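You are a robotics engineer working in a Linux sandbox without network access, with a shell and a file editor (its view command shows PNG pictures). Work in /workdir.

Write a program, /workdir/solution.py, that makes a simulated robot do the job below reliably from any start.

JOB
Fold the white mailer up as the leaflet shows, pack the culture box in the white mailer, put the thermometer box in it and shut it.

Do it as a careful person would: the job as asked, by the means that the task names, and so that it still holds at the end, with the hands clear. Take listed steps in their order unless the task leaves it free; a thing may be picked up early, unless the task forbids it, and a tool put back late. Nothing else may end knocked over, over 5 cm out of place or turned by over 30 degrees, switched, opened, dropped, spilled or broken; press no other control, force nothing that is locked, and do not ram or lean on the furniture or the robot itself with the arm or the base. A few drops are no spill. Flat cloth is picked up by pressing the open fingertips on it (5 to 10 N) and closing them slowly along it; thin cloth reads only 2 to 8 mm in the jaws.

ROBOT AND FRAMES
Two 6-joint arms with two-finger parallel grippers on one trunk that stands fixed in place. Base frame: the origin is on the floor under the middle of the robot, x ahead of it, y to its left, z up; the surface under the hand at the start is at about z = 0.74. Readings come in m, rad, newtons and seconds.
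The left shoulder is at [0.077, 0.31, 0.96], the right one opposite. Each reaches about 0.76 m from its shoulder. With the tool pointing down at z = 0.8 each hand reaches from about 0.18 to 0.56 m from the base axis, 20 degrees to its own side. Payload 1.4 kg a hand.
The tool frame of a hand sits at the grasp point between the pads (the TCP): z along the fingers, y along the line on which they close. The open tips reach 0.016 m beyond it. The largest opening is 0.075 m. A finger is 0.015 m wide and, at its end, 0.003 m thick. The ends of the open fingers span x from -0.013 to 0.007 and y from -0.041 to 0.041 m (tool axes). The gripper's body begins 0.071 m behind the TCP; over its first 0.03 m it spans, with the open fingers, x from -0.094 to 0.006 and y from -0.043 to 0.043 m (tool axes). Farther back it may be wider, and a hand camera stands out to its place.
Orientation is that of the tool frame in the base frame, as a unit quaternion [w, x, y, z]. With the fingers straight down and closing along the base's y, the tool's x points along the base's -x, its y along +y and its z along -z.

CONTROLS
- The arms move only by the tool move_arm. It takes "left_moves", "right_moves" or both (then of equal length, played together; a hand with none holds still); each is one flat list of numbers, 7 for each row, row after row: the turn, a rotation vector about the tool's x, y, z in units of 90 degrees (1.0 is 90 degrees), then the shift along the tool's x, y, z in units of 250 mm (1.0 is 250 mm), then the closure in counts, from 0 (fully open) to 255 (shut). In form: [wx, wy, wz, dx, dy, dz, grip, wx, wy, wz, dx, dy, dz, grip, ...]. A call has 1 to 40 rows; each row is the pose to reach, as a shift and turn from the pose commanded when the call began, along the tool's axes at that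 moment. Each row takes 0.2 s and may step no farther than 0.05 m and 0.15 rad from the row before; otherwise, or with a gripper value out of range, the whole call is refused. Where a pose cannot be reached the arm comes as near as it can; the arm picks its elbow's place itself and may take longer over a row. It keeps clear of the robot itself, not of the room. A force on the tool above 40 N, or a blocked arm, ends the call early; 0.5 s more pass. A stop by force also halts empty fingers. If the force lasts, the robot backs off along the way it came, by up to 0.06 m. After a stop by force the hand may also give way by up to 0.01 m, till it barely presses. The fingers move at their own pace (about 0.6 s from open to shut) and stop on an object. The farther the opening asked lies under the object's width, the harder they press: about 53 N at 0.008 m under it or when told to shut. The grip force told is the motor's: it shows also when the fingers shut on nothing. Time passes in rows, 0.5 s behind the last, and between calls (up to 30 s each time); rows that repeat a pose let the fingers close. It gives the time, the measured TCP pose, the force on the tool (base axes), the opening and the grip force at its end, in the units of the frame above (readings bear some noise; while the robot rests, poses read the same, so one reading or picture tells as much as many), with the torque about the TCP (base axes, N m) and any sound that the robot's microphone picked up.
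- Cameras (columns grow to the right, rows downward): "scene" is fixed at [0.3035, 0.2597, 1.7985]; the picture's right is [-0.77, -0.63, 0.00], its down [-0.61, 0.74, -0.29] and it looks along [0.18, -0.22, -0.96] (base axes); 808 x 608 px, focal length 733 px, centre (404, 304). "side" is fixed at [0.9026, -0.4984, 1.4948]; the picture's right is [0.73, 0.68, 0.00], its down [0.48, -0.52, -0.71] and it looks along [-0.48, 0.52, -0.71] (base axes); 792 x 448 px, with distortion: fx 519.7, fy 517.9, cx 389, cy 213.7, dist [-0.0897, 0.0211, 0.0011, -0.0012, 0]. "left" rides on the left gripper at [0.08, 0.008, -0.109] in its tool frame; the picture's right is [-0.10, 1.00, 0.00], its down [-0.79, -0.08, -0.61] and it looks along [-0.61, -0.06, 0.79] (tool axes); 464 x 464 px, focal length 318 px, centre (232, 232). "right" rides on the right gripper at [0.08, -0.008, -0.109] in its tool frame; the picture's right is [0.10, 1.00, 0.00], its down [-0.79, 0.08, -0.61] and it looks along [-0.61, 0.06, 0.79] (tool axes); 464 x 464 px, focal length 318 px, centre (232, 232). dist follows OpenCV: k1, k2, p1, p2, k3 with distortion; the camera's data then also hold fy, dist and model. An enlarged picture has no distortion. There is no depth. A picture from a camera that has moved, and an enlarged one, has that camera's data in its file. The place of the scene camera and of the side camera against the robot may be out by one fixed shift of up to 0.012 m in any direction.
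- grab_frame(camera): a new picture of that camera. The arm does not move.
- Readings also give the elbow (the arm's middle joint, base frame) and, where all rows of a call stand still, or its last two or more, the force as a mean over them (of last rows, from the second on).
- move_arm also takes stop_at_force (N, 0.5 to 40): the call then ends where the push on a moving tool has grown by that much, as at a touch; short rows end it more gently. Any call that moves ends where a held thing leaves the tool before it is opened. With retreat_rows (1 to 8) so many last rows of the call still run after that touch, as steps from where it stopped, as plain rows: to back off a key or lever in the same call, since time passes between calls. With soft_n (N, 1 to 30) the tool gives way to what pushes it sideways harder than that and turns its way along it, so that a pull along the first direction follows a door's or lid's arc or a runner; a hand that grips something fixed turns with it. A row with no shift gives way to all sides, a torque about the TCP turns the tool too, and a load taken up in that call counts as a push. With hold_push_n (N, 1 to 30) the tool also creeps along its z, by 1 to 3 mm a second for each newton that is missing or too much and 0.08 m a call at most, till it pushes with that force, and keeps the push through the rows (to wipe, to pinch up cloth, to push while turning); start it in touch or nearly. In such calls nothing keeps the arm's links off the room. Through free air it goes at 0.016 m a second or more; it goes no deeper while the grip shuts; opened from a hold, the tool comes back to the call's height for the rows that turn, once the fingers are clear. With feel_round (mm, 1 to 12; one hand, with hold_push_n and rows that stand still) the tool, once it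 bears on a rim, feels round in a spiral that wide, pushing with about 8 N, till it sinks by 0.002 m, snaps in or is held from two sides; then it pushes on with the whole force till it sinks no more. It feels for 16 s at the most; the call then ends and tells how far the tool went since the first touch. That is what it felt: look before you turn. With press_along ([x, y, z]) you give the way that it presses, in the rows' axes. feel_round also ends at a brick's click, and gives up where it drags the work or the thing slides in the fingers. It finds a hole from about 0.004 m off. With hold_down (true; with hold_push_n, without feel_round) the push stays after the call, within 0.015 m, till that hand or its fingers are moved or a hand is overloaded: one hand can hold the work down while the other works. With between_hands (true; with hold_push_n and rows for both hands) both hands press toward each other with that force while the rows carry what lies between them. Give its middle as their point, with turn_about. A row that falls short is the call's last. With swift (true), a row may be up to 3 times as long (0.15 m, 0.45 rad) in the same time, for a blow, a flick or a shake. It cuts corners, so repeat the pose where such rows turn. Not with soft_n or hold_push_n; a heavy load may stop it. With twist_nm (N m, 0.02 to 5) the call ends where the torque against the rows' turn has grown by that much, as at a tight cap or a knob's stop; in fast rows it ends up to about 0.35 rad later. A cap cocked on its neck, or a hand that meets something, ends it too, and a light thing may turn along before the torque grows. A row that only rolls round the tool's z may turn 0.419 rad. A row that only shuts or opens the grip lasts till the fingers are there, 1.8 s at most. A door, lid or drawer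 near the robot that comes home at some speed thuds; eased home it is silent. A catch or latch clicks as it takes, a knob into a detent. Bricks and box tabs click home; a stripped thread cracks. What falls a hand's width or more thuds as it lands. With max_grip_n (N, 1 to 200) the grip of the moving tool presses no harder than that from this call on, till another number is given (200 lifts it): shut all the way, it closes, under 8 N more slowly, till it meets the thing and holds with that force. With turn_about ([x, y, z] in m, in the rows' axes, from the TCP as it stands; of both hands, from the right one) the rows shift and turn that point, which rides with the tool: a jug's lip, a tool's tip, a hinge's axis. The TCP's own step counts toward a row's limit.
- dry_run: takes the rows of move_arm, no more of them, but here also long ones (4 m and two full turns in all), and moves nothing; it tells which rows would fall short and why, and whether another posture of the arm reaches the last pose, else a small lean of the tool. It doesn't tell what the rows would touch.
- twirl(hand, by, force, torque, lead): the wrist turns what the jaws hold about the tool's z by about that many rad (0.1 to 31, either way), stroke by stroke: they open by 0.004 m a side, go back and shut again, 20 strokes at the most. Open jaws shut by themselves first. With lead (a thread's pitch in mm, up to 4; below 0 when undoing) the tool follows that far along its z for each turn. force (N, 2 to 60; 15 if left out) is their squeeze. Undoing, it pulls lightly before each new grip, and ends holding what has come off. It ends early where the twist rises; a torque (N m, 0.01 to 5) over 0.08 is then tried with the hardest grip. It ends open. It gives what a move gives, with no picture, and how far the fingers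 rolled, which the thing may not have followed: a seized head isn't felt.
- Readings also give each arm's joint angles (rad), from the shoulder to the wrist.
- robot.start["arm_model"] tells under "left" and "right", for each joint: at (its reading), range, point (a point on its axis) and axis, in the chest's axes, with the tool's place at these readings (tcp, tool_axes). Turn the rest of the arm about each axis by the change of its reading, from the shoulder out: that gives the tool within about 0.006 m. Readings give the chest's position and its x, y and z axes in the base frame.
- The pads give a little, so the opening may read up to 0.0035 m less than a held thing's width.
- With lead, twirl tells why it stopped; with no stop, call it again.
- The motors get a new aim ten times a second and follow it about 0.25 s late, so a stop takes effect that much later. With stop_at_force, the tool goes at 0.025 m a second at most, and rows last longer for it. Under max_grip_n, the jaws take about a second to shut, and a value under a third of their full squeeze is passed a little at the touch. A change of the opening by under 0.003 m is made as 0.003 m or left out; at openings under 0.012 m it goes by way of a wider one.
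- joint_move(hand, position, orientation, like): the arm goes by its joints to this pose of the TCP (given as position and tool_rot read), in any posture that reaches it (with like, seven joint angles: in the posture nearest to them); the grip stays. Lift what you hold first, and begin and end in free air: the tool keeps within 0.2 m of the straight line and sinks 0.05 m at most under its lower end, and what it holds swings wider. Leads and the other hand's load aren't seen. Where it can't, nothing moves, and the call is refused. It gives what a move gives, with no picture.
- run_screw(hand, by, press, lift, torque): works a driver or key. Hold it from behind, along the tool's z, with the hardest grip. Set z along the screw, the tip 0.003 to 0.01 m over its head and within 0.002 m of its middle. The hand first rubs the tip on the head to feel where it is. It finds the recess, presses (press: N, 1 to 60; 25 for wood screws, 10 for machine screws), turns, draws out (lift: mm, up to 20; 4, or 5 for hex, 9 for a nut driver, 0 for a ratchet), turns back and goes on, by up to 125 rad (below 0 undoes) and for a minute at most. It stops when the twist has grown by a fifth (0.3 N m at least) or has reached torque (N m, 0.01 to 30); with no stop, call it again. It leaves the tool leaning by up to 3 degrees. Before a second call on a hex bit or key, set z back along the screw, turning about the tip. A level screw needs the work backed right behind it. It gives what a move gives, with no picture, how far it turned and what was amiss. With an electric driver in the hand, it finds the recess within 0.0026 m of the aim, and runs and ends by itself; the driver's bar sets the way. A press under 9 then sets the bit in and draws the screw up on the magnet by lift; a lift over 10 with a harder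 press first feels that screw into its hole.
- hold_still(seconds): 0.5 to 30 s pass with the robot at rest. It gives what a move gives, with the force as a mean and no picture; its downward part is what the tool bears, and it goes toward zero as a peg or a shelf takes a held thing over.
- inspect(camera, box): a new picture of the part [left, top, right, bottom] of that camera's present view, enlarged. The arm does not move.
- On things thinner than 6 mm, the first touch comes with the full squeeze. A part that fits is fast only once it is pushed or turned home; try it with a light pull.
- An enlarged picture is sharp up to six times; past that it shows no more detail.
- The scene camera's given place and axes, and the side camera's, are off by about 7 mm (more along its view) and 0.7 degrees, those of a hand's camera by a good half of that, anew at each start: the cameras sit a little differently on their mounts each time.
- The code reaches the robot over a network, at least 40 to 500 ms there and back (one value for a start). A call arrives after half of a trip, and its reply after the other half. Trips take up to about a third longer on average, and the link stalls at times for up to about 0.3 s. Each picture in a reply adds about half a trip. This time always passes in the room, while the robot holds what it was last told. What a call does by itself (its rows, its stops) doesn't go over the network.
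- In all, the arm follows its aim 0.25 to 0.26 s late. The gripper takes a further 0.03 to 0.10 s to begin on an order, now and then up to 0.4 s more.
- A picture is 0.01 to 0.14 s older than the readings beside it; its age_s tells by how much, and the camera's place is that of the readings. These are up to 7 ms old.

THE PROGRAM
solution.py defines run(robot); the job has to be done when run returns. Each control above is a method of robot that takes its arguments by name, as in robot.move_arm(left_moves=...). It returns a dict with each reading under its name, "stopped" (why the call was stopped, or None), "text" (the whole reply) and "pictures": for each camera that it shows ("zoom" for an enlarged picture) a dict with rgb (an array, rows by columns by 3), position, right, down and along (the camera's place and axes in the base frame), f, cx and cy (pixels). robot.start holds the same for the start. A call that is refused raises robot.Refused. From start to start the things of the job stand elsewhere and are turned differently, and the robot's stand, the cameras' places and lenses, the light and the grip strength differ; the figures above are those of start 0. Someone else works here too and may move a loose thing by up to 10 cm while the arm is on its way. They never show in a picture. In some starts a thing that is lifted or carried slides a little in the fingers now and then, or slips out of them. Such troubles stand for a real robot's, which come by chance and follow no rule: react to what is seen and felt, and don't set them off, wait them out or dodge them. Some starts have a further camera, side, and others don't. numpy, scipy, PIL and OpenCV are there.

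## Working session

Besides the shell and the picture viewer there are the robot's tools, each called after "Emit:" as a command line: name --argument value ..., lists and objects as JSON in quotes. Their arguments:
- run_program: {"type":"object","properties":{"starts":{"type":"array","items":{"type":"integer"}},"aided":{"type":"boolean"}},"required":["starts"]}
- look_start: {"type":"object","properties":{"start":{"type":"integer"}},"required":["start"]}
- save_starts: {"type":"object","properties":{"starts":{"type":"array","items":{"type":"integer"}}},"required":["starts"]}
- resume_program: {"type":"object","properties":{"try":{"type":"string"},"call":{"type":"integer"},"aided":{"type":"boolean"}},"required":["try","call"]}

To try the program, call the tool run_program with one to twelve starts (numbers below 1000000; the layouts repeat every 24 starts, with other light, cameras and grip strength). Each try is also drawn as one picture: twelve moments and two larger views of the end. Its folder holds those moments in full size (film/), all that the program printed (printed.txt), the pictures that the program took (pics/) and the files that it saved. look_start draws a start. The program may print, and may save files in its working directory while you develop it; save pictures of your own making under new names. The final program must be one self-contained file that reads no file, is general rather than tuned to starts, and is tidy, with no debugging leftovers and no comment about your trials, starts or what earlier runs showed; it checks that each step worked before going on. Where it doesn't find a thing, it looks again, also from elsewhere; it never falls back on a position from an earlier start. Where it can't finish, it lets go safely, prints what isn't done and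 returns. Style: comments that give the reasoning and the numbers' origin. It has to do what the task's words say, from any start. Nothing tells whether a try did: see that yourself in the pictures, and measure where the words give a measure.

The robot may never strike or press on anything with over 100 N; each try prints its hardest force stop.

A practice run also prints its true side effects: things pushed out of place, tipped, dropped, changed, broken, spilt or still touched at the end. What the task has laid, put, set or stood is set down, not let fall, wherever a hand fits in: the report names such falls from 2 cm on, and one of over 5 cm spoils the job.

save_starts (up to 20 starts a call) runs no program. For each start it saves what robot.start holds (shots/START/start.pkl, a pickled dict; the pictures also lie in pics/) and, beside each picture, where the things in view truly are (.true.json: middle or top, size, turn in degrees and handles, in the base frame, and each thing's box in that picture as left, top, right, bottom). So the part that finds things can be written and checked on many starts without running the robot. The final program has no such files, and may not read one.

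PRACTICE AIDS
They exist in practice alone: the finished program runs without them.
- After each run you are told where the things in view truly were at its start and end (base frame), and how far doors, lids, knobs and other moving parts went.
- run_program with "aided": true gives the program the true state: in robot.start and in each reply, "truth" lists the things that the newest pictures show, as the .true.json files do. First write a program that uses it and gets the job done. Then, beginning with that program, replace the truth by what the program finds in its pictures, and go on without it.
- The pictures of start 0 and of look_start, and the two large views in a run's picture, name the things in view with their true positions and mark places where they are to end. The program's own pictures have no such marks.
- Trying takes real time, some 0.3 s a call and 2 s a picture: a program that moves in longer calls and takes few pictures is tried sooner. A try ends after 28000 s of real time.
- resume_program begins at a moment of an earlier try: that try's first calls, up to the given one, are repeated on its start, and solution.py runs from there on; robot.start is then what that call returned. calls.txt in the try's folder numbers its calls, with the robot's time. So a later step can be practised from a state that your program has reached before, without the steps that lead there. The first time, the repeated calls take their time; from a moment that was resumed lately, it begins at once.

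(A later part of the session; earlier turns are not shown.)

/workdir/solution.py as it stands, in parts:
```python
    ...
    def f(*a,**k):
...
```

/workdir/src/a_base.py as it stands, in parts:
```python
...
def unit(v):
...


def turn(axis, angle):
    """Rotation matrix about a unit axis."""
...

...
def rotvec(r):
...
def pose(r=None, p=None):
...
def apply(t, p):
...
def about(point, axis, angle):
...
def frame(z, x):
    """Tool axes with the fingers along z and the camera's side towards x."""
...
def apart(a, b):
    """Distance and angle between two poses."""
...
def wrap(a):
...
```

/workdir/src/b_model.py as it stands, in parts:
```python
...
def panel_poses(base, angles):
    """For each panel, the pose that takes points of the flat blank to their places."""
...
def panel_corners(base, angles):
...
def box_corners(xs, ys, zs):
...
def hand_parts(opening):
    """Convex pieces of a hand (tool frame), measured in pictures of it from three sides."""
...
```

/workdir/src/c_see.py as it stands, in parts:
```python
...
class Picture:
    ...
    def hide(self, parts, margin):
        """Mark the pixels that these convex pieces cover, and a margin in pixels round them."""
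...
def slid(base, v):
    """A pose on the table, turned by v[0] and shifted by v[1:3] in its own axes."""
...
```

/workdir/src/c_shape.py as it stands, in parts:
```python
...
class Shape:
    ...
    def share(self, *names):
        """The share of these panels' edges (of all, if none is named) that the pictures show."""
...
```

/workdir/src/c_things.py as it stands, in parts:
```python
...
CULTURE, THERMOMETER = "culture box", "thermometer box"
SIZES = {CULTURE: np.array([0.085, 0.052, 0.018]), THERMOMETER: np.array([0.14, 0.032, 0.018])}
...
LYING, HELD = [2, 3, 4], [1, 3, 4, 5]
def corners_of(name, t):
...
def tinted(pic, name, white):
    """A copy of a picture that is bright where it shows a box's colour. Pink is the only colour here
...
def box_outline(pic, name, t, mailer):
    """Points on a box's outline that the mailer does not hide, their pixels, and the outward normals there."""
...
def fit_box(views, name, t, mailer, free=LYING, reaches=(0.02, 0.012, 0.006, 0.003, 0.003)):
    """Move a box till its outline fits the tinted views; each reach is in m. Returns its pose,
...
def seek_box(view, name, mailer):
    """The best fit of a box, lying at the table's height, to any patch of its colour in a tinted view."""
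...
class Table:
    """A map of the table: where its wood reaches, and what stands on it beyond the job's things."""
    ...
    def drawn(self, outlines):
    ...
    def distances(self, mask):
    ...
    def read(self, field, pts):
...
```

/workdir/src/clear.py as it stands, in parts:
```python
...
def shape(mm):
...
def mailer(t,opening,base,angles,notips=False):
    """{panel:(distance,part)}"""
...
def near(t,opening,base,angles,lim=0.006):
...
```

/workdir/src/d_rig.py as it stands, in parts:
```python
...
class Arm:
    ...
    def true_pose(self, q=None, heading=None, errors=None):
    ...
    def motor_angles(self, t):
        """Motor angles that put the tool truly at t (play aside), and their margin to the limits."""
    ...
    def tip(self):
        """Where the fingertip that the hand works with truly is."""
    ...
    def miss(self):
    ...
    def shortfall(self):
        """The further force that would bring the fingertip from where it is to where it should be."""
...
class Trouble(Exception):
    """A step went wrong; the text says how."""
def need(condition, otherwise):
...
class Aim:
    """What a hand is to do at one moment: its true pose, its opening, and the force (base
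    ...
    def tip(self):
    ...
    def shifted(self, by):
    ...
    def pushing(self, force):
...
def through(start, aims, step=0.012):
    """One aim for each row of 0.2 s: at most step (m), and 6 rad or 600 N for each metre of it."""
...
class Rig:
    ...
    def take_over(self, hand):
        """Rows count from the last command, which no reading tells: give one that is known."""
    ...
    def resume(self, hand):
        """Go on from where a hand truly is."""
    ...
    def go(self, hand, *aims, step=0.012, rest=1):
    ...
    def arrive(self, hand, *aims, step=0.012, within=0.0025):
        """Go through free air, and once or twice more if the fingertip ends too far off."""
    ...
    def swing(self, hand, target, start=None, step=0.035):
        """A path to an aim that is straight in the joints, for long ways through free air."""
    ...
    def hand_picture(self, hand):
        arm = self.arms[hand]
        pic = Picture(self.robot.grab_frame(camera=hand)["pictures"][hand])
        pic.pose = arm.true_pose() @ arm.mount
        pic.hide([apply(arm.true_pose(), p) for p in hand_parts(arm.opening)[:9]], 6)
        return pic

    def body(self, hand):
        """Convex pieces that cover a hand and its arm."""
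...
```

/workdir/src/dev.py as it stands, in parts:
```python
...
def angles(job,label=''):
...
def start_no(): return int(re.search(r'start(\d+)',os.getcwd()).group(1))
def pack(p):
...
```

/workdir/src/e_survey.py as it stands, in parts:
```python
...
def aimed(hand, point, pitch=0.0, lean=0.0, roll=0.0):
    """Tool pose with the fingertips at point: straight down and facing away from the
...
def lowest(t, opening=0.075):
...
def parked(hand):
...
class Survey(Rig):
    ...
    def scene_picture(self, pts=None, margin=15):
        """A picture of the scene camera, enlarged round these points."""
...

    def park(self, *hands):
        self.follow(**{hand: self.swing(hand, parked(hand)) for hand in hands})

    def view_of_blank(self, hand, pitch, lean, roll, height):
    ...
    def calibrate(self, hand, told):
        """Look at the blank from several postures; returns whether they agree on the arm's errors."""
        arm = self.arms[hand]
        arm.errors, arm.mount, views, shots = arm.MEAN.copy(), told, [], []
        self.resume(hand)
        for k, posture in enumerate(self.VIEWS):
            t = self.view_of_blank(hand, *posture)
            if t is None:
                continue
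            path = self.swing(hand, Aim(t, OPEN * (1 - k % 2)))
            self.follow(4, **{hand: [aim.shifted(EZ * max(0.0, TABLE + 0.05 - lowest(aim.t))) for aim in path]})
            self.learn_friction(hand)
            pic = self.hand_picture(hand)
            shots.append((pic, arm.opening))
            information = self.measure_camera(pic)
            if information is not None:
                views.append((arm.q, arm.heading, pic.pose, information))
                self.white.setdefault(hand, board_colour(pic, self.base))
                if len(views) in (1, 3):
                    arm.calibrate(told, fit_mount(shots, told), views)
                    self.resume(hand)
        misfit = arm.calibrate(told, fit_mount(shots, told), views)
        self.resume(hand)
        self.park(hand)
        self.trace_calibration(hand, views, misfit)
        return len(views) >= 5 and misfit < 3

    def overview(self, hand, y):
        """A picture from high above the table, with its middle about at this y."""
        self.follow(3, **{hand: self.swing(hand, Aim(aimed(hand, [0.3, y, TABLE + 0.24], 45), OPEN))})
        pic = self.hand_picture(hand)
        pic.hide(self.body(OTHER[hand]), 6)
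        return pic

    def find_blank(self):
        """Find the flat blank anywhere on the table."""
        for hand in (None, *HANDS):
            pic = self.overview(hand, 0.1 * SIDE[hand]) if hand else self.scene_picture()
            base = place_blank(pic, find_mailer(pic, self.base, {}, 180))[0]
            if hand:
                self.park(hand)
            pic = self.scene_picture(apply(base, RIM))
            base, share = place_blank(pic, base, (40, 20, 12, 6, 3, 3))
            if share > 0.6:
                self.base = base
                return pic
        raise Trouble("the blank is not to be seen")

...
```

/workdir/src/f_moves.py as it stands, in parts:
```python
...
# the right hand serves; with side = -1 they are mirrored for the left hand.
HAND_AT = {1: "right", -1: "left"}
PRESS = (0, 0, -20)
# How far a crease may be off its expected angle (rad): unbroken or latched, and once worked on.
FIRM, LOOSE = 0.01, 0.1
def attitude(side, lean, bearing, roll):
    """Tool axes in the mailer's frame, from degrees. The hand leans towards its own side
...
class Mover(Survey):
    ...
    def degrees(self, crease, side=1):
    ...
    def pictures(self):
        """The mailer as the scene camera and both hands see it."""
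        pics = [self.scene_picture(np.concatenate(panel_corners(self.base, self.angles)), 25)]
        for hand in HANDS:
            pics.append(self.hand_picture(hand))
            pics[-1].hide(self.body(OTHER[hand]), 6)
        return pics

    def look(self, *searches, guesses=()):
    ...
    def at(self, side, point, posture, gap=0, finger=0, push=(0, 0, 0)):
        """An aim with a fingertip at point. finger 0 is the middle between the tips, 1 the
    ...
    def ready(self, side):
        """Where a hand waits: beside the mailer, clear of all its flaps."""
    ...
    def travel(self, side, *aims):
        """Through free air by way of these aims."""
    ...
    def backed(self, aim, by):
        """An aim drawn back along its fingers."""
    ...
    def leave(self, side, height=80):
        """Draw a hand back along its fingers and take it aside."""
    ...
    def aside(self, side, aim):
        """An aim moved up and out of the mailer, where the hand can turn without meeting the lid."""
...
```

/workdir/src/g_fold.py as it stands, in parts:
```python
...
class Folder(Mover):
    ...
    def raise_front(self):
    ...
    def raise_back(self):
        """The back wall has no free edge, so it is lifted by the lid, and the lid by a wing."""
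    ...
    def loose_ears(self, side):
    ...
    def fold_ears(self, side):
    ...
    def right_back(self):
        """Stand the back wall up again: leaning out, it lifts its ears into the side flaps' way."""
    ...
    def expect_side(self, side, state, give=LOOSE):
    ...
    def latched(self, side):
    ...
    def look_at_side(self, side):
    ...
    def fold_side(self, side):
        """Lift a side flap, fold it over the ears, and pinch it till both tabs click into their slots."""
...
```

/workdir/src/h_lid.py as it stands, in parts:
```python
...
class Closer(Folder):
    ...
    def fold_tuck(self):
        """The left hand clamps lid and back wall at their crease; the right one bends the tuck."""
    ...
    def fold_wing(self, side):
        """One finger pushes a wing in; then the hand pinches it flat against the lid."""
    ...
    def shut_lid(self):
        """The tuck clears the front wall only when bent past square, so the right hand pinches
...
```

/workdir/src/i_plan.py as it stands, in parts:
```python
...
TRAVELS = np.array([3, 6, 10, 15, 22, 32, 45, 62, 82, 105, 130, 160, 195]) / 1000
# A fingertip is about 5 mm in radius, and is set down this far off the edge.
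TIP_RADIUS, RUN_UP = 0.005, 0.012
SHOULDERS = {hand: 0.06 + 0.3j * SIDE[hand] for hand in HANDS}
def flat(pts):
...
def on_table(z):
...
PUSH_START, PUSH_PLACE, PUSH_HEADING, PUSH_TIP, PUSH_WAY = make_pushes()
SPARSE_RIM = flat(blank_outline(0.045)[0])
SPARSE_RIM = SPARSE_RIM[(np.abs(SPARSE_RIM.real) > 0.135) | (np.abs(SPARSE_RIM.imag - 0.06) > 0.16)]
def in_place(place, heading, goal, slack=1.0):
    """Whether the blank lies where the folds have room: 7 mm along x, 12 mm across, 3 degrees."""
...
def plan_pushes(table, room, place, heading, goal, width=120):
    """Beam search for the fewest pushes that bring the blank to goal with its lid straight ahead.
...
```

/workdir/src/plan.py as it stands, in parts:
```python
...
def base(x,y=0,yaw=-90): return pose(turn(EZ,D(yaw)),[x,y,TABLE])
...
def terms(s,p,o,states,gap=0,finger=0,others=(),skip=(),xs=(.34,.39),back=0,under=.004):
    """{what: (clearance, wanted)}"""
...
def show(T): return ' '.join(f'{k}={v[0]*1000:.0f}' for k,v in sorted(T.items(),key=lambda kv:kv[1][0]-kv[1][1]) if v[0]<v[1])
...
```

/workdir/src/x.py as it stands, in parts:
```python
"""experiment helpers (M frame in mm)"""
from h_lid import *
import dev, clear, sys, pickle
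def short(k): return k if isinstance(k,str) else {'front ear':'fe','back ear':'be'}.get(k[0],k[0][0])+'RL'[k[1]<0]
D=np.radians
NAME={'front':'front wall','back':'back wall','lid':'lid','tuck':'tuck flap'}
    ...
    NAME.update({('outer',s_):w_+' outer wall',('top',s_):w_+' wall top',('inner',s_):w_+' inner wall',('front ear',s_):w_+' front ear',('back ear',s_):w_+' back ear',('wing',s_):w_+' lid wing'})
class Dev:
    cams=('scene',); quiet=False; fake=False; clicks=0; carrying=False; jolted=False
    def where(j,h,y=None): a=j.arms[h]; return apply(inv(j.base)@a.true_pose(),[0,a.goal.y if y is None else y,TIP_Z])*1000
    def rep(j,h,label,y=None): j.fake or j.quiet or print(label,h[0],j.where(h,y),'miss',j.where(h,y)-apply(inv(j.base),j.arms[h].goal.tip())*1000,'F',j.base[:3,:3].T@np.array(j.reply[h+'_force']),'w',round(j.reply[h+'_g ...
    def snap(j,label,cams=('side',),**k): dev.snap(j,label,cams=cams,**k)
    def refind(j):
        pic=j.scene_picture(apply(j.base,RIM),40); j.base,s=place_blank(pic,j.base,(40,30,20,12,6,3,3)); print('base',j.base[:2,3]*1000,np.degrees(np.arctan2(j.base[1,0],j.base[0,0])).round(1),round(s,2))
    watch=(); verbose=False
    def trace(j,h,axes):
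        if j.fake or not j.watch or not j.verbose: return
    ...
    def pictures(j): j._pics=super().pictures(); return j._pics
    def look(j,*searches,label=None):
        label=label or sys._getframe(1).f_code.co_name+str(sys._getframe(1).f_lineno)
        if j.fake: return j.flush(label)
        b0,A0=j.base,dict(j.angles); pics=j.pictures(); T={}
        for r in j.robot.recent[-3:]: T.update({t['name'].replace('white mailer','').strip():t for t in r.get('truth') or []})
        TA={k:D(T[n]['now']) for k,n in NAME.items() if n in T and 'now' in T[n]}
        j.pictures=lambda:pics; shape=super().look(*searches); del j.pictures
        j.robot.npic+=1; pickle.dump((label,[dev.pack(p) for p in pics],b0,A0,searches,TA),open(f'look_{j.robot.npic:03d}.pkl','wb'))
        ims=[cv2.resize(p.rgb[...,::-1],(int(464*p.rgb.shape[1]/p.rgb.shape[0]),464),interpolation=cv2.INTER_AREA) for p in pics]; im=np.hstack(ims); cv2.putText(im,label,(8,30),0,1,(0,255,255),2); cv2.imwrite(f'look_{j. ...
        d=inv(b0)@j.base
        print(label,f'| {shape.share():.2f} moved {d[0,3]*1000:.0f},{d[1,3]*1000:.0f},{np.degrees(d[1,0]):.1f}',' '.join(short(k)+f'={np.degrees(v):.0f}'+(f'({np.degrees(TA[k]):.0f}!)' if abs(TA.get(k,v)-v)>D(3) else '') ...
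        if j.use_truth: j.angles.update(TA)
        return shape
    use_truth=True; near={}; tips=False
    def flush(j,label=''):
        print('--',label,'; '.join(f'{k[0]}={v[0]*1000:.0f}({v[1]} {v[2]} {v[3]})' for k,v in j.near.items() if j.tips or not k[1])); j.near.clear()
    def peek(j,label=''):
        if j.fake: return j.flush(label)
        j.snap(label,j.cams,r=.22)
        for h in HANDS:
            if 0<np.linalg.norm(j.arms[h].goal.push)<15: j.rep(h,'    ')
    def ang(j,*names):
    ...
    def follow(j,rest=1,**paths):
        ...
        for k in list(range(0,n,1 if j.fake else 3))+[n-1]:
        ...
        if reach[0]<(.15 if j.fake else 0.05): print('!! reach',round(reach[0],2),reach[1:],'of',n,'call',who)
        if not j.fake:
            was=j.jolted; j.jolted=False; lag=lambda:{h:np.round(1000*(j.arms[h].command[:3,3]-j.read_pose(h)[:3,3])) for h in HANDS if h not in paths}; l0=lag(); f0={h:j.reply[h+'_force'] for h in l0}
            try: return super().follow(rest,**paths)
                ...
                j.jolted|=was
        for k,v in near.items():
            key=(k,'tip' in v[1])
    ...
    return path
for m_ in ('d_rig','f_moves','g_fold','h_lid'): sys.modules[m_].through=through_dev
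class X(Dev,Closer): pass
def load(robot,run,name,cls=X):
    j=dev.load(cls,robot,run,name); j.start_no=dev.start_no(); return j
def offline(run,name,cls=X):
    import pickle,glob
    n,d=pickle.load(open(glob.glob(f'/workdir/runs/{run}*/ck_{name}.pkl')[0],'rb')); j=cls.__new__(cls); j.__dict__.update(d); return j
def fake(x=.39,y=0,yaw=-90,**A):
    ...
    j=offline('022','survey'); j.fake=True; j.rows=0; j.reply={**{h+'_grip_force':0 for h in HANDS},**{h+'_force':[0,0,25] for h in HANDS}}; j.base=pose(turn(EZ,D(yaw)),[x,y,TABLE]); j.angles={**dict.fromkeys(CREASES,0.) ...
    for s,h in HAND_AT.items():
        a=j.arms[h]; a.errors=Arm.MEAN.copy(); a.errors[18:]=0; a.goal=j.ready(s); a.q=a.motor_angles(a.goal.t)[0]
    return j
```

```bash
cd /workdir/src && python - <<'EOF'
s=open('x.py').read()
s=s.replace('from h_lid import *','from l_job import *')
s=s.replace("cams=('scene',); quiet=False; fake=False; clicks=0; carrying=False; jolted=False","cams=('scene',); quiet=False; fake=False; clicks=0; low=[]\n    def trace_calibration(j,hand,views,misfit): print(hand,len(views),'views',round(misfit,2))")
a=s.index("    def look(j,*searches"); b=s.index("    use_truth=True")
s=s[:a]+'''    def look(j,*searches,label=None,**kw):
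        label=label or sys._getframe(1).f_code.co_name+str(sys._getframe(1).f_lineno)
        if j.fake: return j.flush(label)
        b0,A0,G0=j.base,dict(j.angles),dict(j.give); T={}
        try: shape=super().look(*searches,**kw)
        finally:
            pics=j._pics; del j._pics
            for r in j.robot.recent[-3:]: T.update({t['name'].replace('white mailer','').strip():t for t in r.get('truth') or []})
            TA={k:D(T[n]['now']) for k,n in NAME.items() if n in T and 'now' in T[n]}
            j.robot.npic+=1; pickle.dump((label,[dev.pack(p) for p in pics],b0,A0,G0,searches,kw,TA),open(f'look_{j.robot.npic:03d}.pkl','wb'))
            ims=[cv2.resize(p.rgb[...,::-1],(int(464*p.rgb.shape[1]/p.rgb.shape[0]),464),interpolation=cv2.INTER_AREA) for p in pics]; im=np.hstack(ims); cv2.putText(im,label,(8,30),0,1,(0,255,255),2); cv2.imwrite(f'look_{j.robot.npic:03d}.jpg',im)
        d=inv(b0)@j.base
        print('look',j.robot.npic,f'| {shape.share():.2f} moved {d[0,3]*1000:.0f},{d[1,3]*1000:.0f},{np.degrees(d[1,0]):.1f}',' '.join(short(k)+f'={np.degrees(v):.0f}'+(f'({np.degrees(TA[k]):.0f}!)' if abs(TA.get(k,v)-v)>D(3) else '') for k,v in j.angles.items() if j.give[k]>.05 and abs(v-j.told.get(k,0))>D(2) or abs(TA.get(k,v)-v)>D(3)))
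        j.told=dict(j.angles)
        return shape
    told={}
'''+s[b:]
a=s.index("        if not j.fake:\n            was=j.jolted"); b=s.index("        for k,v in near.items():")
s=s[:a]+'''        if not j.fake: return super().follow(rest,**paths)
        for h,p in paths.items():
            for aim in p:
                w=apply(inv(j.base)@aim.t,clear.shape(round(aim.gap*1000))[0][::7]); j.low.append(w[w[:,2]<.03])
'''+s[b:]
s=s.replace("for m_ in ('d_rig','f_moves','g_fold','h_lid')","for m_ in ('d_rig','f_moves','g_fold','h_lid','j_pack','k_push')")
s=s.replace("class X(Dev,Closer): pass","class X(Dev,Job): pass\ndef upgrade(j):\n    for a in j.arms.values(): a.__dict__={**Arm(a.hand).__dict__,**a.__dict__}\n    if not hasattr(j,'give'): j.give={k:LOOSE if abs(v)>.05 else FIRM for k,v in j.angles.items()}\n    for k,v in dict(white={},boxes={},packed=[],table=None).items(): j.__dict__.setdefault(k,v)\n    return j")
s=s.replace("j.start_no=dev.start_no(); return j","j.start_no=dev.start_no(); return upgrade(j)")
s=s.replace("j.__dict__.update(d); return j","j.__dict__.update(d); return upgrade(j)")
s=s.replace("    for s,h in HAND_AT.items():\n        a=j.arms[h]; a.errors","    j.give={k:LOOSE if abs(v)>.05 else FIRM for k,v in j.angles.items()}\n    for s,h in HAND_AT.items():\n        a=j.arms[h]; a.errors")
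open('x.py','w').write(s)
EOF
echo 'from i_plan import *
class Packer(Closer): pass' > j_pack.py; echo 'from j_pack import *' > k_push.py; echo 'from k_push import *
class Job(Packer): pass' > l_job.py
cat > /tmp/k1.py <<'EOF'
import sys; sys.path.insert(0,'/workdir/src'); sys.path.insert(0,'/workdir')
from plan import *
j=fake(.385); j.raise_front(); j.flush('front'); j.raise_back(); j.flush('back'); j.angles.update(ang(fe=-40,be=-15)); j.fold_ears(1); j.fold_ears(-1); j.flush('ears'); j.right_back(); j.flush('wall')
for s in (1,-1): j.fold_side(s); j.expect_side(s,LATCHED,FIRM); j.flush('side')
j.fold_tuck(); j.flush('tuck'); j.fold_wing(1); j.fold_wing(-1); j.flush('wings'); j.shut_lid(); j.flush('lid')
L=np.concatenate(j.low)*1000
for y in range(-160,320,40):
    m=(L[:,1]>=y)&(L[:,1]<y+40)
    if m.any(): print(y,L[m,0].min().round(),L[m,0].max().round(),end=' | ')
print(j.rows)
EOF
time python /tmp/k1.py 2>&1 | cut -c1-420
```

```text
-- raise_front43 
-- front 
-- raise_back68 
-- back r:wing+=-3(f+2 raise_back82 back37)
-- ears l:front=-5(f-1 hold_front31 ); r:front ear+=-0(f+1 fold_ear112 beR110); l:front ear-=-0(f-1 fold_ear112 beL110)
-- wall r:tuck*=3(J5 right_back136 back97)
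-- fold_side160 r:wing+=1(f+2 crack210 ); r:front ear+=-2(f+3 crack213 ); r:back ear+=1(f+2 crack213 )
-- side r:outer+=-6(f-1 fold_side188 ); r:top+=-2(f-1 fold_side188 ); r:front ear+=-4(f-1 fold_side194 )
-- fold_side160 l:front ear-=-2(f-3 crack213 ); l:back ear-=1(f-2 crack213 )
-- side l:outer-=-6(f+1 fold_side188 ); l:top-=-2(f+1 fold_side194 ); l:front ear-=-4(f+1 fold_side194 )
-- tuck l:wing-=-8(f+2 fold_tuck24 tuck-22); l:lid=4(f+1 arrive257 ); r:tuck=-2(f-1 fold_tuck24 tuck-22)
-- wings r:wing+=-10(f-2 fold_wing46 ); r:lid=-2(f-1 fold_wing49 wR172); l:wing-=-7(rail fold_wing46 ); l:lid=-2(f+1 fold_wing49 wL172)
-- tuck in 
-- lid 
-160 42.0 87.0 | -120 -157.0 191.0 | -80 -273.0 159.0 | -40 -345.0 361.0 | 0 -323.0 357.0 | 40 -177.0 176.0 | 80 -174.0 250.0 | 120 -244.0 248.0 | 160 53.0 266.0 | 200 54.0 279.0 | 3364
real	0m26.834s
user	0m24.014s
sys	0m0.214s
```

```bash
cd /workdir/src && python - <<'EOF'
s=open('e_survey.py').read()
s=s.replace('''    def park(self, *hands):
        self.follow(**{hand: self.swing(hand, parked(hand)) for hand in hands})
''','''    def flight(self, hand, target):
        """A long way through free air that stays 0.05 m over the table, or as high as its ends."""
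        floor = min(TABLE + 0.05, lowest(self.arms[hand].goal.t), lowest(target.t))
        return [aim.shifted(EZ * max(0.0, floor - lowest(aim.t))) for aim in self.swing(hand, target)]

    def park(self, *hands):
        self.follow(**{hand: self.flight(hand, parked(hand)) for hand in hands})
''')
s=s.replace('''            path = self.swing(hand, Aim(t, OPEN * (1 - k % 2)))
            self.follow(4, **{hand: [aim.shifted(EZ * max(0.0, TABLE + 0.05 - lowest(aim.t))) for aim in path]})
''','''            self.follow(4, **{hand: self.flight(hand, Aim(t, OPEN * (1 - k % 2)))})
''')
a=s.index('    def overview('); b=s.index('    def find_blank')
s=s[:a]+'''    def overview(self, hand, x=0.36, y=0.36):
        """A picture straight down from high above the table; y counts towards the hand's own side."""
        self.follow(4, **{hand: self.flight(hand, Aim(aimed(hand, [x, y * SIDE[hand], TABLE + 0.33]), OPEN))})
        return self.hand_picture(hand)

'''+s[b:]
s=s.replace("self.overview(hand, 0.1 * SIDE[hand])","self.overview(hand, y=0.1)")
open('e_survey.py','w').write(s)
s=open('d_rig.py').read()
s=s.replace('''hand_parts(arm.opening)[:9]], 6)
        return pic''','''hand_parts(arm.opening)[:9]] + self.body(OTHER[hand]), 6)
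        return pic''')
open('d_rig.py','w').write(s)
s=open('f_moves.py').read()
s=s.replace('''        pics = [self.scene_picture(np.concatenate(panel_corners(self.base, self.angles)), 25)]
        for hand in HANDS:
            pics.append(self.hand_picture(hand))
            pics[-1].hide(self.body(OTHER[hand]), 6)
        return pics
''','''        corners = np.concatenate(panel_corners(self.base, self.angles))
        return [self.scene_picture(corners, 25)] + [self.hand_picture(hand) for hand in HANDS]
''')
s=s.replace('''HAND_AT = {1: "right", -1: "left"}
''','''HAND_AT = {1: "right", -1: "left"}
SIDE_OF = {"right": 1, "left": -1}
''')
open('f_moves.py','w').write(s)
EOF
cat > j_pack.py <<'EOF'
from i_plan import *

# ---------------------------------------------------------------- the boxes
# In the mailer the hand has to lean this far towards its camera, for the fingers' backs to clear the walls.
LEAN = np.radians(25)
# Where a box is gripped, from its middle (m). The long one is held near its end, where
# the fingers come down beside the culture box and not on it.
GRIP_AT = {CULTURE: 0.0, THERMOMETER: 0.03}
# Where a box's middle is set down (mm), towards the side of the hand that brings it.
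BERTH = {CULTURE: (30, -3), THERMOMETER: (0, -20)}
# The boxes are light cartons; this holds them and leaves no dent.
BOX_GRIP = 12


def grip_on(name):
    """The tool's pose in the frame of a box: camera towards its +x, fingertips 7 mm above its underside."""
    r = frame(-np.sin(LEAN) * EX - np.cos(LEAN) * EZ, EX)
    return pose(r, [GRIP_AT[name], 0, 0.007 - SIZES[name][2] / 2] - TIP_Z * r[:, 2])


def heading_of(t):
    return np.arctan2(t[1, 0], t[0, 0])


class Packer(Closer):
    """Finds the two boxes, moves them about, and packs them."""

    def __init__(self, robot):
        super().__init__(robot)
        self.boxes, self.packed = {}, []

    def panels(self):
        return np.array(list(panel_poses(self.base, self.angles).values()))

    def spot(self, name, pic, camera):
        """Note where a picture shows a box, if it shows over half of its outline."""
        t, length, share = seek_box(tinted(pic, name, self.white[camera]), name, self.panels())
        found = share > 0.8 and length > 1.1 * SIZES[name][:2].sum() and 0.1 < t[0, 3] < 0.85 and abs(t[1, 3]) < 0.7
        self.trace_box(name, pic, camera, t, length, share)
        if found:
            self.boxes[name] = t
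        return found

    def hand_for(self, name):
        return "left" if self.boxes[name][1, 3] > self.base[1, 3] else "right"

    def find_box(self, name, first):
        """Look for a box from above, with the hand named first and then the other, and with the scene camera."""
        for hand in (first, OTHER[first]):
            for x, y in ((0.36, 0.36), (0.42, 0.2), (0.28, 0.5), (0.26, 0.15)):
                if self.spot(name, self.overview(hand, x, y), hand):
                    return
            self.park(hand)
            if self.spot(name, self.scene_picture(), "scene"):
                return
        raise Trouble("the %s is not to be seen" % name)

    def in_mailer(self, name):
        return np.all(np.abs(apply(inv(self.base), self.boxes[name][:3, 3])[:2]) < (SIDE_X, FRONT_Y))

    def carried(self, name, hand, start, end):
        """The best way for a box from one pose on the table to another, held just clear of the
        table and turning either way round: the arm's least margin on it, and the box's poses."""
        ways, change = [], wrap(heading_of(end) - heading_of(start))
        for angle in (change, change - np.sign(change) * 2 * np.pi):
            n = int(max(abs(angle) / 0.25, apart(start, end)[0] / 0.05)) + 1
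            way = [pose(turn(EZ, s * angle) @ start[:3, :3], start[:3, 3] + s * (end - start)[:3, 3] + 0.012 * EZ)
                   for s in np.linspace(0, 1, n + 1)]
            margins = [self.arms[hand].motor_angles(t @ grip_on(name))[1] for t in [start, end] + way]
            ways.append((min(0.25, *margins) - 0.01 * abs(angle), way))
        return max(ways, key=lambda way: way[0])

    def best_grip(self, name, hand, end):
        """Of the two ways to take a box, the one that gets it to end best: the margin, and the box's pose for it."""
        options = []
        for flip in (0, np.pi):
            t = slid(self.boxes[name], [flip, 0, 0])
            # The camera stands out 0.17 m from the fingertips and has to clear the folded mailer.
            x, y, _ = apply(inv(self.base) @ t, [GRIP_AT[name] + 0.17, 0, 0])
            fouls = self.degrees("front") > 40 and abs(x) < 0.17 and -0.09 < y < 0.11
            options.append((self.carried(name, hand, t, end)[0] - fouls, t))
        return max(options, key=lambda option: option[0])

    def steepest(self, hand, point, roll):
        """The shut fingers with their lowest corner at point, as upright as the arm reaches with ease."""
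        for pitch in range(0, 71, 2):
            t = aimed(hand, point, pitch, 0, roll)
            if self.arms[hand].motor_angles(t)[1] > 0.13:
                break
        return Aim(t, 0).shifted((point[2] - apply(t, hand_parts(0)[0])[:, 2].min()) * EZ)

    def draw_nearer(self, name, hand):
        """Pull a box that lies too far out for a grip towards the shoulder, with a fingertip behind it."""
        t = self.boxes[name]
        inwards = on_table(SHOULDERS[hand]) - t[:3, 3]
        axis = int(abs(inwards @ t[:3, 1]) > 0.7 * abs(inwards @ t[:3, 0]))
        way = t[:3, axis] * np.sign(inwards @ t[:3, axis])
        behind = on_table(flat(t[:3, 3])) - way * (SIZES[name][axis] / 2 + 0.026) + 0.006 * EZ
        aims = [self.steepest(hand, behind + s * way, 0) for s in np.linspace(0, 0.11, 4)]
        self.follow(0, **{hand: self.flight(hand, aims[0].shifted(0.06 * EZ))})
        self.arrive(hand, aims[0])
        self.go(hand, *aims[1:], step=0.008)
        self.go(hand, aims[-1].shifted(0.06 * EZ - 0.01 * way), step=0.02, rest=0)

    def pick(self, name, hand, end):
        """Grip a box so that it can be carried to end. Returns its pose as it was gripped."""
        arm, width = self.arms[hand], SIZES[name][1]
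        for _ in range(6):
            margin, t = self.best_grip(name, hand, end)
            if margin < 0.03:
                self.draw_nearer(name, hand)
                self.find_box(name, hand)
                continue
            aim = Aim(t @ grip_on(name), min(OPEN, width + 0.026))
            self.follow(4, **{hand: self.flight(hand, aim.shifted(0.06 * EZ))})
            # The box may have been moved since it was seen.
            if not self.spot(name, self.hand_picture(hand), hand):
                self.go(hand, aim.shifted(0.12 * EZ), step=0.02, rest=0)
                self.find_box(name, hand)
                continue
            seen = min((slid(self.boxes[name], [flip, 0, 0]) for flip in (0, np.pi)), key=lambda s: apart(s, t)[1])
            if apart(seen, t)[0] > 0.015 or apart(seen, t)[1] > 0.15:
                continue
            aim = Aim(seen @ grip_on(name), aim.gap)
            self.arrive(hand, aim.shifted(0.02 * EZ))
            self.arrive(hand, aim, step=0.007)
            need(arm.miss()[2] > -0.005, "a finger has come down on the %s" % name)
            arm.grip_limit = BOX_GRIP
            self.go(hand, Aim(aim.t, 0), rest=6)
            self.rep(hand, "gripped")
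            need(abs(1.044 * arm.opening - width) < 0.006 or self.fake, "the %s is not between the fingers" % name)
            arm.carrying = True
            return seen
        raise Trouble("the %s cannot be gripped where it lies" % name)

    def held_pose(self, name, hand, held):
        """Where a box truly sits in the tool's frame, as it may have slid; held is where it was last."""
        tool = self.arms[hand].true_pose()
        pic = self.hand_picture(hand)
        t, length, share = fit_box([tinted(pic, name, self.white[hand])], name, tool @ held, self.panels(), HELD)
        self.trace_box(name, pic, "held", t, length, share, tool @ held)
        need(abs(1.044 * self.arms[hand].opening - SIZES[name][1]) < 0.008, "the %s has slipped out" % name)
        return inv(tool) @ t if share > 0.75 and length > 0.06 else held

    def level_aim(self, name, t, held):
        """The aim that puts a box at t. If it has tilted in the fingers, the hand keeps its lean
        within 8 degrees, and the box's lowest corner comes where its underside should."""
        tilt = rotvec((grip_on(name) @ held)[:3, :3])[1]
        box = t @ pose(turn(EY, tilt - np.clip(tilt, -0.14, 0.14)))
        box[2, 3] += corners_of(name, t)[:, 2].min() - corners_of(name, box)[:, 2].min()
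        return Aim(box @ inv(held), 0)

    def carry(self, name, hand, end):
        """Take a box to a pose just above end. Returns where it sits in the tool's frame."""
        start = self.pick(name, hand, end)
        way = self.carried(name, hand, start, end)[1]
        self.go(hand, Aim(way[0] @ grip_on(name), 0), step=0.005, rest=2)
        held = self.held_pose(name, hand, inv(grip_on(name)))
        self.go(hand, *(self.level_aim(name, t, held) for t in way), step=0.016, rest=2)
        return self.held_pose(name, hand, held)

    def set_down(self, name, hand, t, held, room):
        """Lower a box till it stands at t, and open by room (m) on each side."""
        arm, aim = self.arms[hand], self.level_aim(name, t, held)
        self.go(hand, aim, aim.pushing(-2 * EZ), step=0.008, rest=2)
        self.rep(hand, "set down")
        need(arm.miss()[2] > -0.012, "the %s has come down on something" % name)
        arm.carrying = False
        self.go(hand, Aim(aim.t, arm.opening + 2 * room), rest=2)
        arm.grip_limit = 200
        self.boxes[name] = t

    def move_box(self, name, end):
        """Put a box elsewhere on the table."""
        hand = self.hand_for(name)
        self.set_down(name, hand, end, self.carry(name, hand, end), 0.01)
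        self.go(hand, self.arms[hand].goal.shifted(0.06 * EZ), step=0.016, rest=0)
        self.find_box(name, hand)
        self.park(hand)

    def berth(self, name, side, x, y, z, base=None):
        """A box's pose in the mailer's frame, from its underside's middle (mm), for the hand of this side."""
        place = np.array([side * x, y, z]) / 1000 + SIZES[name][2] / 2 * EZ
        return (self.base if base is None else base) @ pose(turn(EZ, (1 - side) * np.pi / 2), place)

    def beside(self, name, side, z=0, base=None):
        """Where a box is brought before it is lifted over the side wall."""
        return self.berth(name, side, 135 + 500 * SIZES[name][0], -12, z, base)

    def pack(self, name):
        hand = self.hand_for(name)
        side, arm = SIDE_OF[hand], self.arms[hand]
        held = self.carry(name, hand, self.beside(name, side))
        # The side wall is 67 mm high.
        x, y = BERTH[name]
        self.go(hand, *(self.level_aim(name, t, held) for t in (self.beside(name, side, 80), self.berth(name, side, x, y, 80))),
                step=0.016, rest=0)
        self.arrive(hand, self.level_aim(name, self.berth(name, side, x, y, 28), held))
        held = self.held_pose(name, hand, held)
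        self.set_down(name, hand, self.berth(name, side, x, y, 3), held, 0.006 if name == CULTURE else 0.003)
        if name == CULTURE:
            # There is no room for a finger at the back wall, so the front finger pushes the box
            # there while the hand leans to the front; that frees the floor for the other box.
            gap = 1000 * arm.goal.gap
            self.go(hand, *(self.at(side, (x, y - 30 + 31 * s, 10), turn(EX, np.radians(24 * s)) @ attitude(side, 25, 0, -90), gap, 1)
                            for s in (0.3, 0.6, 1)), step=0.005)
        self.go(hand, self.backed(arm.goal, 75), step=0.012, rest=0)
        self.travel(side, self.aside(side, arm.goal), self.ready(side))

    def look_for(self, name):
        """Find a box again: in the mailer first, and else on the table. Notes whether it is packed."""
        hand = self.hand_for(name)
        side = SIDE_OF[hand]
        self.travel(side, self.at(side, (70, -25, 130), (22, 30, -90), 75))
        self.go(hand, self.arms[hand].goal, rest=2)
        if not self.spot(name, self.hand_picture(hand), hand):
            self.find_box(name, hand)
        for side in HAND_AT:
            self.travel(side, self.ready(side))
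        if self.in_mailer(name):
            self.packed.append(name)
EOF
cat > k_push.py <<'EOF'
from j_pack import *


class Arranger(Packer):
    """Lays the work out: the blank square before the robot with its lid away from it, the boxes beside it."""

    def __init__(self, robot):
        super().__init__(robot)
        self.table = self.goal = None

    def map_table(self):
        views = [(self.scene_picture(), self.white["scene"])]
        for hand, name in zip(HANDS, SIZES):
            views.append((self.overview(hand), self.white[hand]))
            if not self.spot(name, views[-1][0], hand):
                self.find_box(name, hand)
            self.park(*HANDS)
        self.table = Table(views, panel_corners(self.base, {}) + [corners_of(*box) for box in self.boxes.items()])
        # Both arms reach all folds with the floor's middle between x = 0.335 and 0.39. The tuck ends
        # 0.302 m beyond it, short of the leaflet; a finger needs the table 0.06 m before it.
        self.goal = np.clip(max(min(0.385, self.table.far - 0.32), self.table.near + 0.06), 0.335, 0.39)

    def laid_out(self, slack=1.0):
        return in_place(flat(self.base[:3, 3]), flat(self.base[:3, 0]), self.goal, slack)

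    def pushes(self, boxes):
        """Pushes that keep clear of the leaflet and of these boxes."""
        room = self.table.distances(1 - self.table.drawn([corners_of(name, self.boxes[name]) for name in boxes]))
        return plan_pushes(self.table, np.minimum(room, self.table.room), flat(self.base[:3, 3]), flat(self.base[:3, 0]), self.goal)

    def clear_boxes(self):
        """Move each box aside that the blank or the hands would meet, or that could not be packed from where it is."""
        swept = [self.goal - 1j * SPARSE_RIM]
        for _, k, j, place, heading in [] if self.laid_out() else self.pushes([]):
            swept.append((place + heading * (PUSH_PLACE[k, :j + 1, None] + PUSH_HEADING[k, :j + 1, None] * SPARSE_RIM)).ravel())
        swept = np.concatenate(swept)
        folded = pose(turn(EZ, -np.pi / 2), on_table(self.goal))

        def suits(name, hand, t, margin):
            rim = flat(apply(t, box_corners(np.linspace(-0.5, 0.5, 5), (-0.5, 0.5), (0,)) * SIZES[name]))
            # The hands come down to the boxes' height 0.28 m to the side, and 0.36 m at the side flaps.
            clear = np.abs(rim.imag) > np.where(np.abs(rim.real - self.goal) < 0.07, 0.375, 0.3)
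            return (clear.all() and np.abs(rim[:, None] - swept).min() > 0.045
                    and self.table.read(self.table.inset, on_table(rim)).min() > margin / 5
                    and max(self.carried(name, hand, slid(t, [flip, 0, 0]), self.beside(name, SIDE_OF[hand], 0, folded))[0]
                            for flip in (0, np.pi)) > margin)

        for name, box in self.boxes.items():
            hand = self.hand_for(name)
            if suits(name, hand, box, 0.07):
                continue
            # The camera is to face the robot there, more or less.
            spots = [pose(turn(EZ, np.pi + SIDE[hand] * yaw), [x, y * SIDE[hand], box[2, 3]])
                     for x in np.arange(0.26, 0.53, 0.02) for y in np.arange(0.34, 0.52, 0.02) for yaw in (-0.5, 0, 0.5)]
            spots.sort(key=lambda t: apart(t, box)[0] - 0.5 * abs(t[1, 3]))
            spot = next((t for t in spots if suits(name, hand, t, 0.15)), None)
            if spot is not None:
                self.move_box(name, spot)

    def push_blank(self):
        """Plan the pushes anew and make the first of them."""
        plan = self.pushes(self.boxes)
        need(plan, "there is no room to push the blank")
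        hand, k, j, place, heading = plan[0]
        arm = self.arms[hand]
        tips = place + heading * np.r_[PUSH_START[k], PUSH_TIP[k, :j + 1]]
        # Slanted, the fingertip lies lower with its broad side across the slant.
        roll = 90 if np.abs(tips - SHOULDERS[hand]).max() > 0.43 and tips.real.min() > 0.28 else 0
        aims = [self.steepest(hand, on_table(tip), roll) for tip in tips]
        self.follow(0, **{hand: self.flight(hand, aims[0].shifted(0.05 * EZ))})
        self.arrive(hand, aims[0].shifted(0.008 * EZ), step=0.016)
        # The edge is 3 mm high, so the tip slides on the table, with 3 N; its friction is allowed for.
        self.go(hand, aims[0], aims[0].pushing(-3 * EZ))
        self.rep(hand, "down")
        path, drag = through(aims[0], aims[1:], 0.01), 1.5
        ways = [unit(b.tip() - a.tip()) for a, b in zip([aims[0]] + path, path)]
        steps = list(zip(path, ways))
        for part in [steps[i:i + 6] for i in range(0, len(steps), 6)] + [steps[-1:]] * 2:
            if len(part) > 1 or arm.goal.t is not part[0][0].t or arm.miss() @ part[0][1] > 0.002:
                self.follow(**{hand: [aim.pushing(drag * way - 3 * EZ) for aim, way in part]})
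                drag = np.clip(drag + 0.7 * arm.shortfall() @ part[-1][1], 0, 4)
                self.rep(hand, "slid %.1f" % drag)
        self.resume(hand)
        self.go(hand, arm.goal.shifted(0.05 * EZ - 0.008 * ways[-1]), step=0.02, rest=0)
        self.park(hand)
        self.expected = (place + heading * PUSH_PLACE[k, j], heading * PUSH_HEADING[k, j], len(plan), hand, k, TRAVELS[j])
EOF
cat > l_job.py <<'EOF'
from k_push import *


class Job(Arranger):
    def let_go(self):
        """After a mishap: stop pushing, open, and draw both hands back from the work."""
        for hand in sorted(HANDS, key=lambda hand: np.linalg.norm(self.arms[hand].goal.push)):
            arm = self.arms[hand]
            self.resume(hand)
            aim = Aim(arm.goal.t, min(OPEN, arm.opening + 0.02))
            arm.carrying, arm.grip_limit = False, 200
            try:
                self.go(hand, aim)
                if lowest(aim.t) < TABLE + 0.13:
                    self.leave(SIDE_OF[hand], 70)
            except Trouble:
                self.take_over(hand)

    def step(self, what, done, work, check, tries=3):
        """Work and check till a step is done."""
        for _ in range(tries):
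            if done():
                return
            try:
                work()
            except Trouble as trouble:
                print("%s: %s" % (what, trouble))
                self.let_go()
            check()
        need(done(), "%s did not come right in %d tries" % (what, tries))

    def lay_out(self):
        self.map_table()
        self.clear_boxes()
        self.step("laying the blank out", self.laid_out, self.push_blank, self.find_blank, 16)
        for side in HAND_AT:
            self.travel(side, self.ready(side))
        self.look()

    def fold_walls(self):
        def ears(ear):
            return [((ear, side), -60, 20) for side in HAND_AT]

        self.step("raising the front wall", lambda: self.degrees("front") > 76, self.raise_front,
                  lambda: self.look(("front", 0, 110), *ears("front ear")))
        self.step("raising the back wall", lambda: self.degrees("back") > 72, self.raise_back,
                  lambda: self.look(("back", 0, 110), ("lid", -20, 40), (("wing", 1), 0, 45), *ears("back ear")))

    def fold_in_ears(self, side):
        self.step("folding the ears in", lambda: not self.loose_ears(side), lambda: self.fold_ears(side),
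                  lambda: self.look((("front ear", side), -50, 110), (("back ear", side), -50, 110)))

    def fold_sides(self):
        for side in HAND_AT:
            self.fold_in_ears(side)
        for side in HAND_AT:
            if self.degrees("back") < 81:
                self.step("standing the back wall up", lambda: self.degrees("back") > 78, self.right_back, self.look)
            self.step("folding a side wall", lambda: self.latched(side), lambda: self.fold_side(side),
                      lambda: self.look_at_side(side))

    def pack_boxes(self):
        for name in (CULTURE, THERMOMETER):
            self.step("packing the " + name, lambda: name in self.packed, lambda: self.pack(name),
                      lambda: (self.look_for(name), self.look()), 4)

    def close(self):
        self.step("folding the tuck", lambda: self.degrees("tuck") > 50, self.fold_tuck, lambda: self.look(("tuck", 0, 100)))
        for side in HAND_AT:
            self.step("folding a wing", lambda: self.degrees("wing", side) > 84, lambda: self.fold_wing(side),
                      lambda: self.look((("wing", side), 0, 120)))
        self.step("shutting the lid", lambda: self.degrees("lid") > 84, self.shut_lid, lambda: self.look(("lid", 30, 92)))
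EOF
python - <<'EOF'
s=open('x.py').read()
s=s.replace("    told={}\n",'''    told={}
    def trace_box(j,name,pic,cam,t,length,share,was=None):
        T=[x for x in j.robot.last.get('truth') or [] if x['name']==name]; im=pic.rgb[...,::-1].copy(); s=f'{name[:5]} {cam} {length*1000:.0f} {share:.2f}'
        if t is not None:
            for p in box_outline(pic,name,t,j.panels())[1]: cv2.circle(im,tuple(np.round(p).astype(int)),1,(255,0,0),-1)
            if was is not None: d=inv(was)@t; s+=f' slid {d[:3,3]*1000} tilt {np.degrees(rotvec(d[:3,:3])[1]):.0f}'
            else: s+=f' at {t[0,3]:.3f},{t[1,3]:.3f},{np.degrees(heading_of(t)):.0f} M{apply(inv(j.base),t[:3,3])[:2]*1000}'
        cv2.putText(im,s[:22],(8,30),0,.8,(0,255,255),2); j.robot.npic+=1; cv2.imwrite(f'box_{j.robot.npic:03d}.jpg',im)
        if not j.quiet or share<.85: print('  box',j.robot.npic,s)
    def spot(j,*a): return j.fake or super().spot(*a)
    def hand_picture(j,h): return None if j.fake else super().hand_picture(h)
    def held_pose(j,n,h,held): return held if j.fake else super().held_pose(n,h,held)
    def find_blank(j):
        pic=super().find_blank(); e=j.__dict__.pop('expected',None); p,h=flat(j.base[:3,3]),flat(j.base[:3,0])
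        if e: print(f'  push {e[3][0]} k{e[4]} {e[5]*1000:.0f}/{e[2]} -> {p.real:.3f},{p.imag:.3f},{np.degrees(np.angle(h)):.1f} err {(p-e[0]).real*1000:.0f},{(p-e[0]).imag*1000:.0f},{np.degrees(np.angle(h/e[1])):.1f}')
        return pic
''')
open('x.py','w').write(s)
EOF
cat > /tmp/k2.py <<'EOF'
import sys; sys.path.insert(0,'/workdir/src'); sys.path.insert(0,'/workdir')
from plan import *
for x in (.335,.40):
  for name,p,yaw in ((CULTURE,(.4,.42),10),(THERMOMETER,(.45,-.36),70)):
    j=fake(x,f=90,b=88,fe=90,be=90,o=90,t=80,i=99,wR=19); j.tips=True
    j.boxes[name]=pose(turn(EZ,D(yaw)),[*p,TABLE+.009])
    _f=j.follow
    def follow(rest=1,**paths):
        _f(rest,**paths)
        for h in paths:
            if j.arms[h].carrying or j.arms[h].grip_limit==BOX_GRIP: j.arms[h].opening=SIZES[name][1]/1.044
    j.follow=follow
    j.pack(name); j.flush(name); j.look_for(name); j.flush('look'); print(j.rows)
EOF
python /tmp/k2.py 2>&1 | cut -c1-400
```

```text
-- culture box l:tuck*=-11(J5 go253 ); l:lid*=-5(J5 go253 ); l:back=0(f+tip go253 )
-- look 
206
-- thermometer box r:tuck*=-3(J5 go253 ); r:lid*=2(J5 go253 ); r:front=1(f+2 go253 )
-- look 
183
-- culture box l:tuck*=-16(J5 go253 ); l:lid*=-6(J5 go253 ); l:back=0(f+tip go253 )
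-- look 
204
-- thermometer box r:tuck*=-5(J5 go253 ); r:lid*=-1(J5 go253 ); r:front=1(f+2 go253 )
-- look 
180
```

```bash
cat > /tmp/k3.py <<'EOF'
import sys; sys.path.insert(0,'/workdir/src'); sys.path.insert(0,'/workdir')
from plan import *
A=ang(f=90,b=88,fe=90,be=90,o=90,t=80,i=99,wR=19)
for lam in (25,32,40):
  for p in ((30,-3,10),(30,-3,40),(30,-3,87),(30,-20,10),(30,-20,50),(30,-20,87),(90,-20,87),(45,-12,10)):
    print(lam,p,show(terms(1,p,(lam,0,-90),[A],gap=.052 if p[1]>-15 else .032,xs=(.335,.40))))
EOF
cd /workdir; python /tmp/k3.py; ls -t /tmp/p1*.py /tmp/pk* 2>/dev/null | head
```

```text
25 (30, -3, 10) links=-13 front=10
25 (30, -3, 40) links=-13
25 (30, -3, 87) links=13
25 (30, -20, 10) links=-2 front=4
25 (30, -20, 50) links=-2
25 (30, -20, 87) 
25 (90, -20, 87) 
25 (45, -12, 10) links=-11 front=1
32 (30, -3, 10) links=-15 front=8
32 (30, -3, 40) links=-14
32 (30, -3, 87) links=14
32 (30, -20, 10) links=-4 front=2
32 (30, -20, 50) links=-3
32 (30, -20, 87) 
32 (90, -20, 87) 
32 (45, -12, 10) links=-10 front=0 inner+=6 top+=7 front ear+=11 back ear+=11 outer+=12
40 (30, -3, 10) links=-16 front=6 top+=7 inner+=7 wing+=9 outer+=11 front ear+=11 back ear+=11
40 (30, -3, 40) links=-15 wing+=10
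40 (30, -3, 87) wing+=9 links=13
40 (30, -20, 10) links=-5 front=1 top+=7 inner+=7 front ear+=11 outer+=11 back ear+=12
40 (30, -20, 50) links=-3
40 (30, -20, 87) 
40 (90, -20, 87) 
40 (45, -12, 10) links=-5 inner+=-3 front=-1 top+=-0 front ear+=0 back ear+=1 outer+=1
/tmp/p15.py
/tmp/p14.py
/tmp/p13.py
/tmp/p12.py
/tmp/p10.py
/tmp/p11.py
/tmp/p1.py
```

```bash
cd /workdir/src && python - <<'EOF'
s=open('j_pack.py').read()
s=s.replace('''# Where a box's middle is set down (mm), towards the side of the hand that brings it.
BERTH = {CULTURE: (30, -3), THERMOMETER: (0, -20)}
''','')
s=s.replace("0.007 - SIZES[name][2] / 2]","0.008 - SIZES[name][2] / 2]").replace("fingertips 7 mm above","fingertips 8 mm above")
a=s.index("    def level_aim("); b=s.index("    def carry(")
s=s[:a]+'''    def box_aim(self, name, t, held, tipped=0.0):
        """The aim that puts a box at t, or tipped to the mailer's front by some degrees with its lowest
        corner at that height. If it has tilted in the fingers, the hand follows by 8 degrees at most."""
        tilt = rotvec((grip_on(name) @ held)[:3, :3])[1]
        box = about(t[:3, 3], self.base[:3, 0], np.radians(tipped)) @ t @ pose(turn(EY, tilt - np.clip(tilt, -0.14, 0.14)))
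        box[2, 3] += corners_of(name, t)[:, 2].min() - corners_of(name, box)[:, 2].min()
        return Aim(box @ inv(held), 0)

'''+s[b:]
s=s.replace("level_aim","box_aim")
a=s.index("    def set_down("); b=s.index("    def move_box(")
s=s[:a]+'''    def set_down(self, name, hand, aim, room):
        """Lower a box till it stands, and open by room (m) on each side."""
        arm = self.arms[hand]
        self.go(hand, aim, aim.pushing(-2 * EZ), step=0.008, rest=2)
        self.rep(hand, "set down")
        need(arm.miss()[2] > -0.012, "the %s has come down on something" % name)
        arm.carrying = False
        self.go(hand, Aim(aim.t, arm.opening + 2 * room), rest=2)
        arm.grip_limit = 200

'''+s[b:]
s=s.replace("self.set_down(name, hand, end, self.carry(name, hand, end), 0.01)","self.set_down(name, hand, self.box_aim(name, end, self.carry(name, hand, end)), 0.01)")
a=s.index("    def pack(self"); b=s.index("    def look_for(")
s=s[:a]+'''    def pack(self, name):
        """The culture box goes to the back of the floor and the thermometer box before it."""
        hand = self.hand_for(name)
        side, arm = SIDE_OF[hand], self.arms[hand]
        held = self.carry(name, hand, self.beside(name, side))
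        # The way down, as (x, y, z in mm, degrees tipped); the side wall is 67 mm high. The farther back a
        # box goes, the more the hand has to lean to the front, to keep its wrist off the upright lid.
        if name == CULTURE:
            way = [(30, -5, 80, 8), (30, 17, 26, 20), (30, 24, 3, 22)]
        else:
            y = np.clip(1000 * apply(inv(self.base), corners_of(CULTURE, self.boxes[CULTURE]))[:, 1].min() - 20, -26, -16)
            way = [(0, -20, 80, 2), (0, y - 4, 26, 3), (0, y - 4, 16, 3), (0, y, 3, 4)]

        def aims():
            return [self.box_aim(name, self.berth(name, side, *key[:3]), held, key[3]) for key in way]

        self.go(hand, self.box_aim(name, self.beside(name, side, 80), held), aims()[0], step=0.016, rest=0)
        self.arrive(hand, aims()[1])
        held = self.held_pose(name, hand, held)
        self.go(hand, *aims()[1:-1], step=0.008, rest=0)
        self.set_down(name, hand, aims()[-1], 0.004)
        self.go(hand, self.backed(arm.goal, 75), step=0.012, rest=0)
        self.travel(side, self.aside(side, arm.goal), self.ready(side))

'''+s[b:]
open('j_pack.py','w').write(s)
EOF
sed -i 's/^    _f=j.follow/    j.boxes.setdefault(CULTURE,j.berth(CULTURE,-1,30,29,3)); _f=j.follow/' /tmp/k2.py; sed -i 's/getframe(2).f_code.co_name+str(__import__(.sys.)._getframe(2).f_lineno)/getframe(0).f_code.co_name and caller()/' x.py; python - <<'EOF'
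s=open('/workdir/src/x.py').read()
s=s.replace("class Dev:","def caller():\n    f=sys._getframe(2)\n    while f.f_code.co_name in('follow','go','arrive','travel','sweep'): f=f.f_back\n    return f.f_code.co_name+str(f.f_lineno)\nclass Dev:")
open('/workdir/src/x.py','w').write(s)
EOF
python /tmp/k2.py 2>&1 | cut -c1-400
```

```text
-- culture box l:back=5(f+tip set_down167 )
-- look 
189
-- thermometer box r:front=-0(f+2 set_down167 )
-- look 
187
-- culture box l:back=5(f+tip set_down167 )
-- look 
187
-- thermometer box r:tuck*=3(J5 pack208 ); r:front=-0(f+2 set_down167 )
-- look 
184
```

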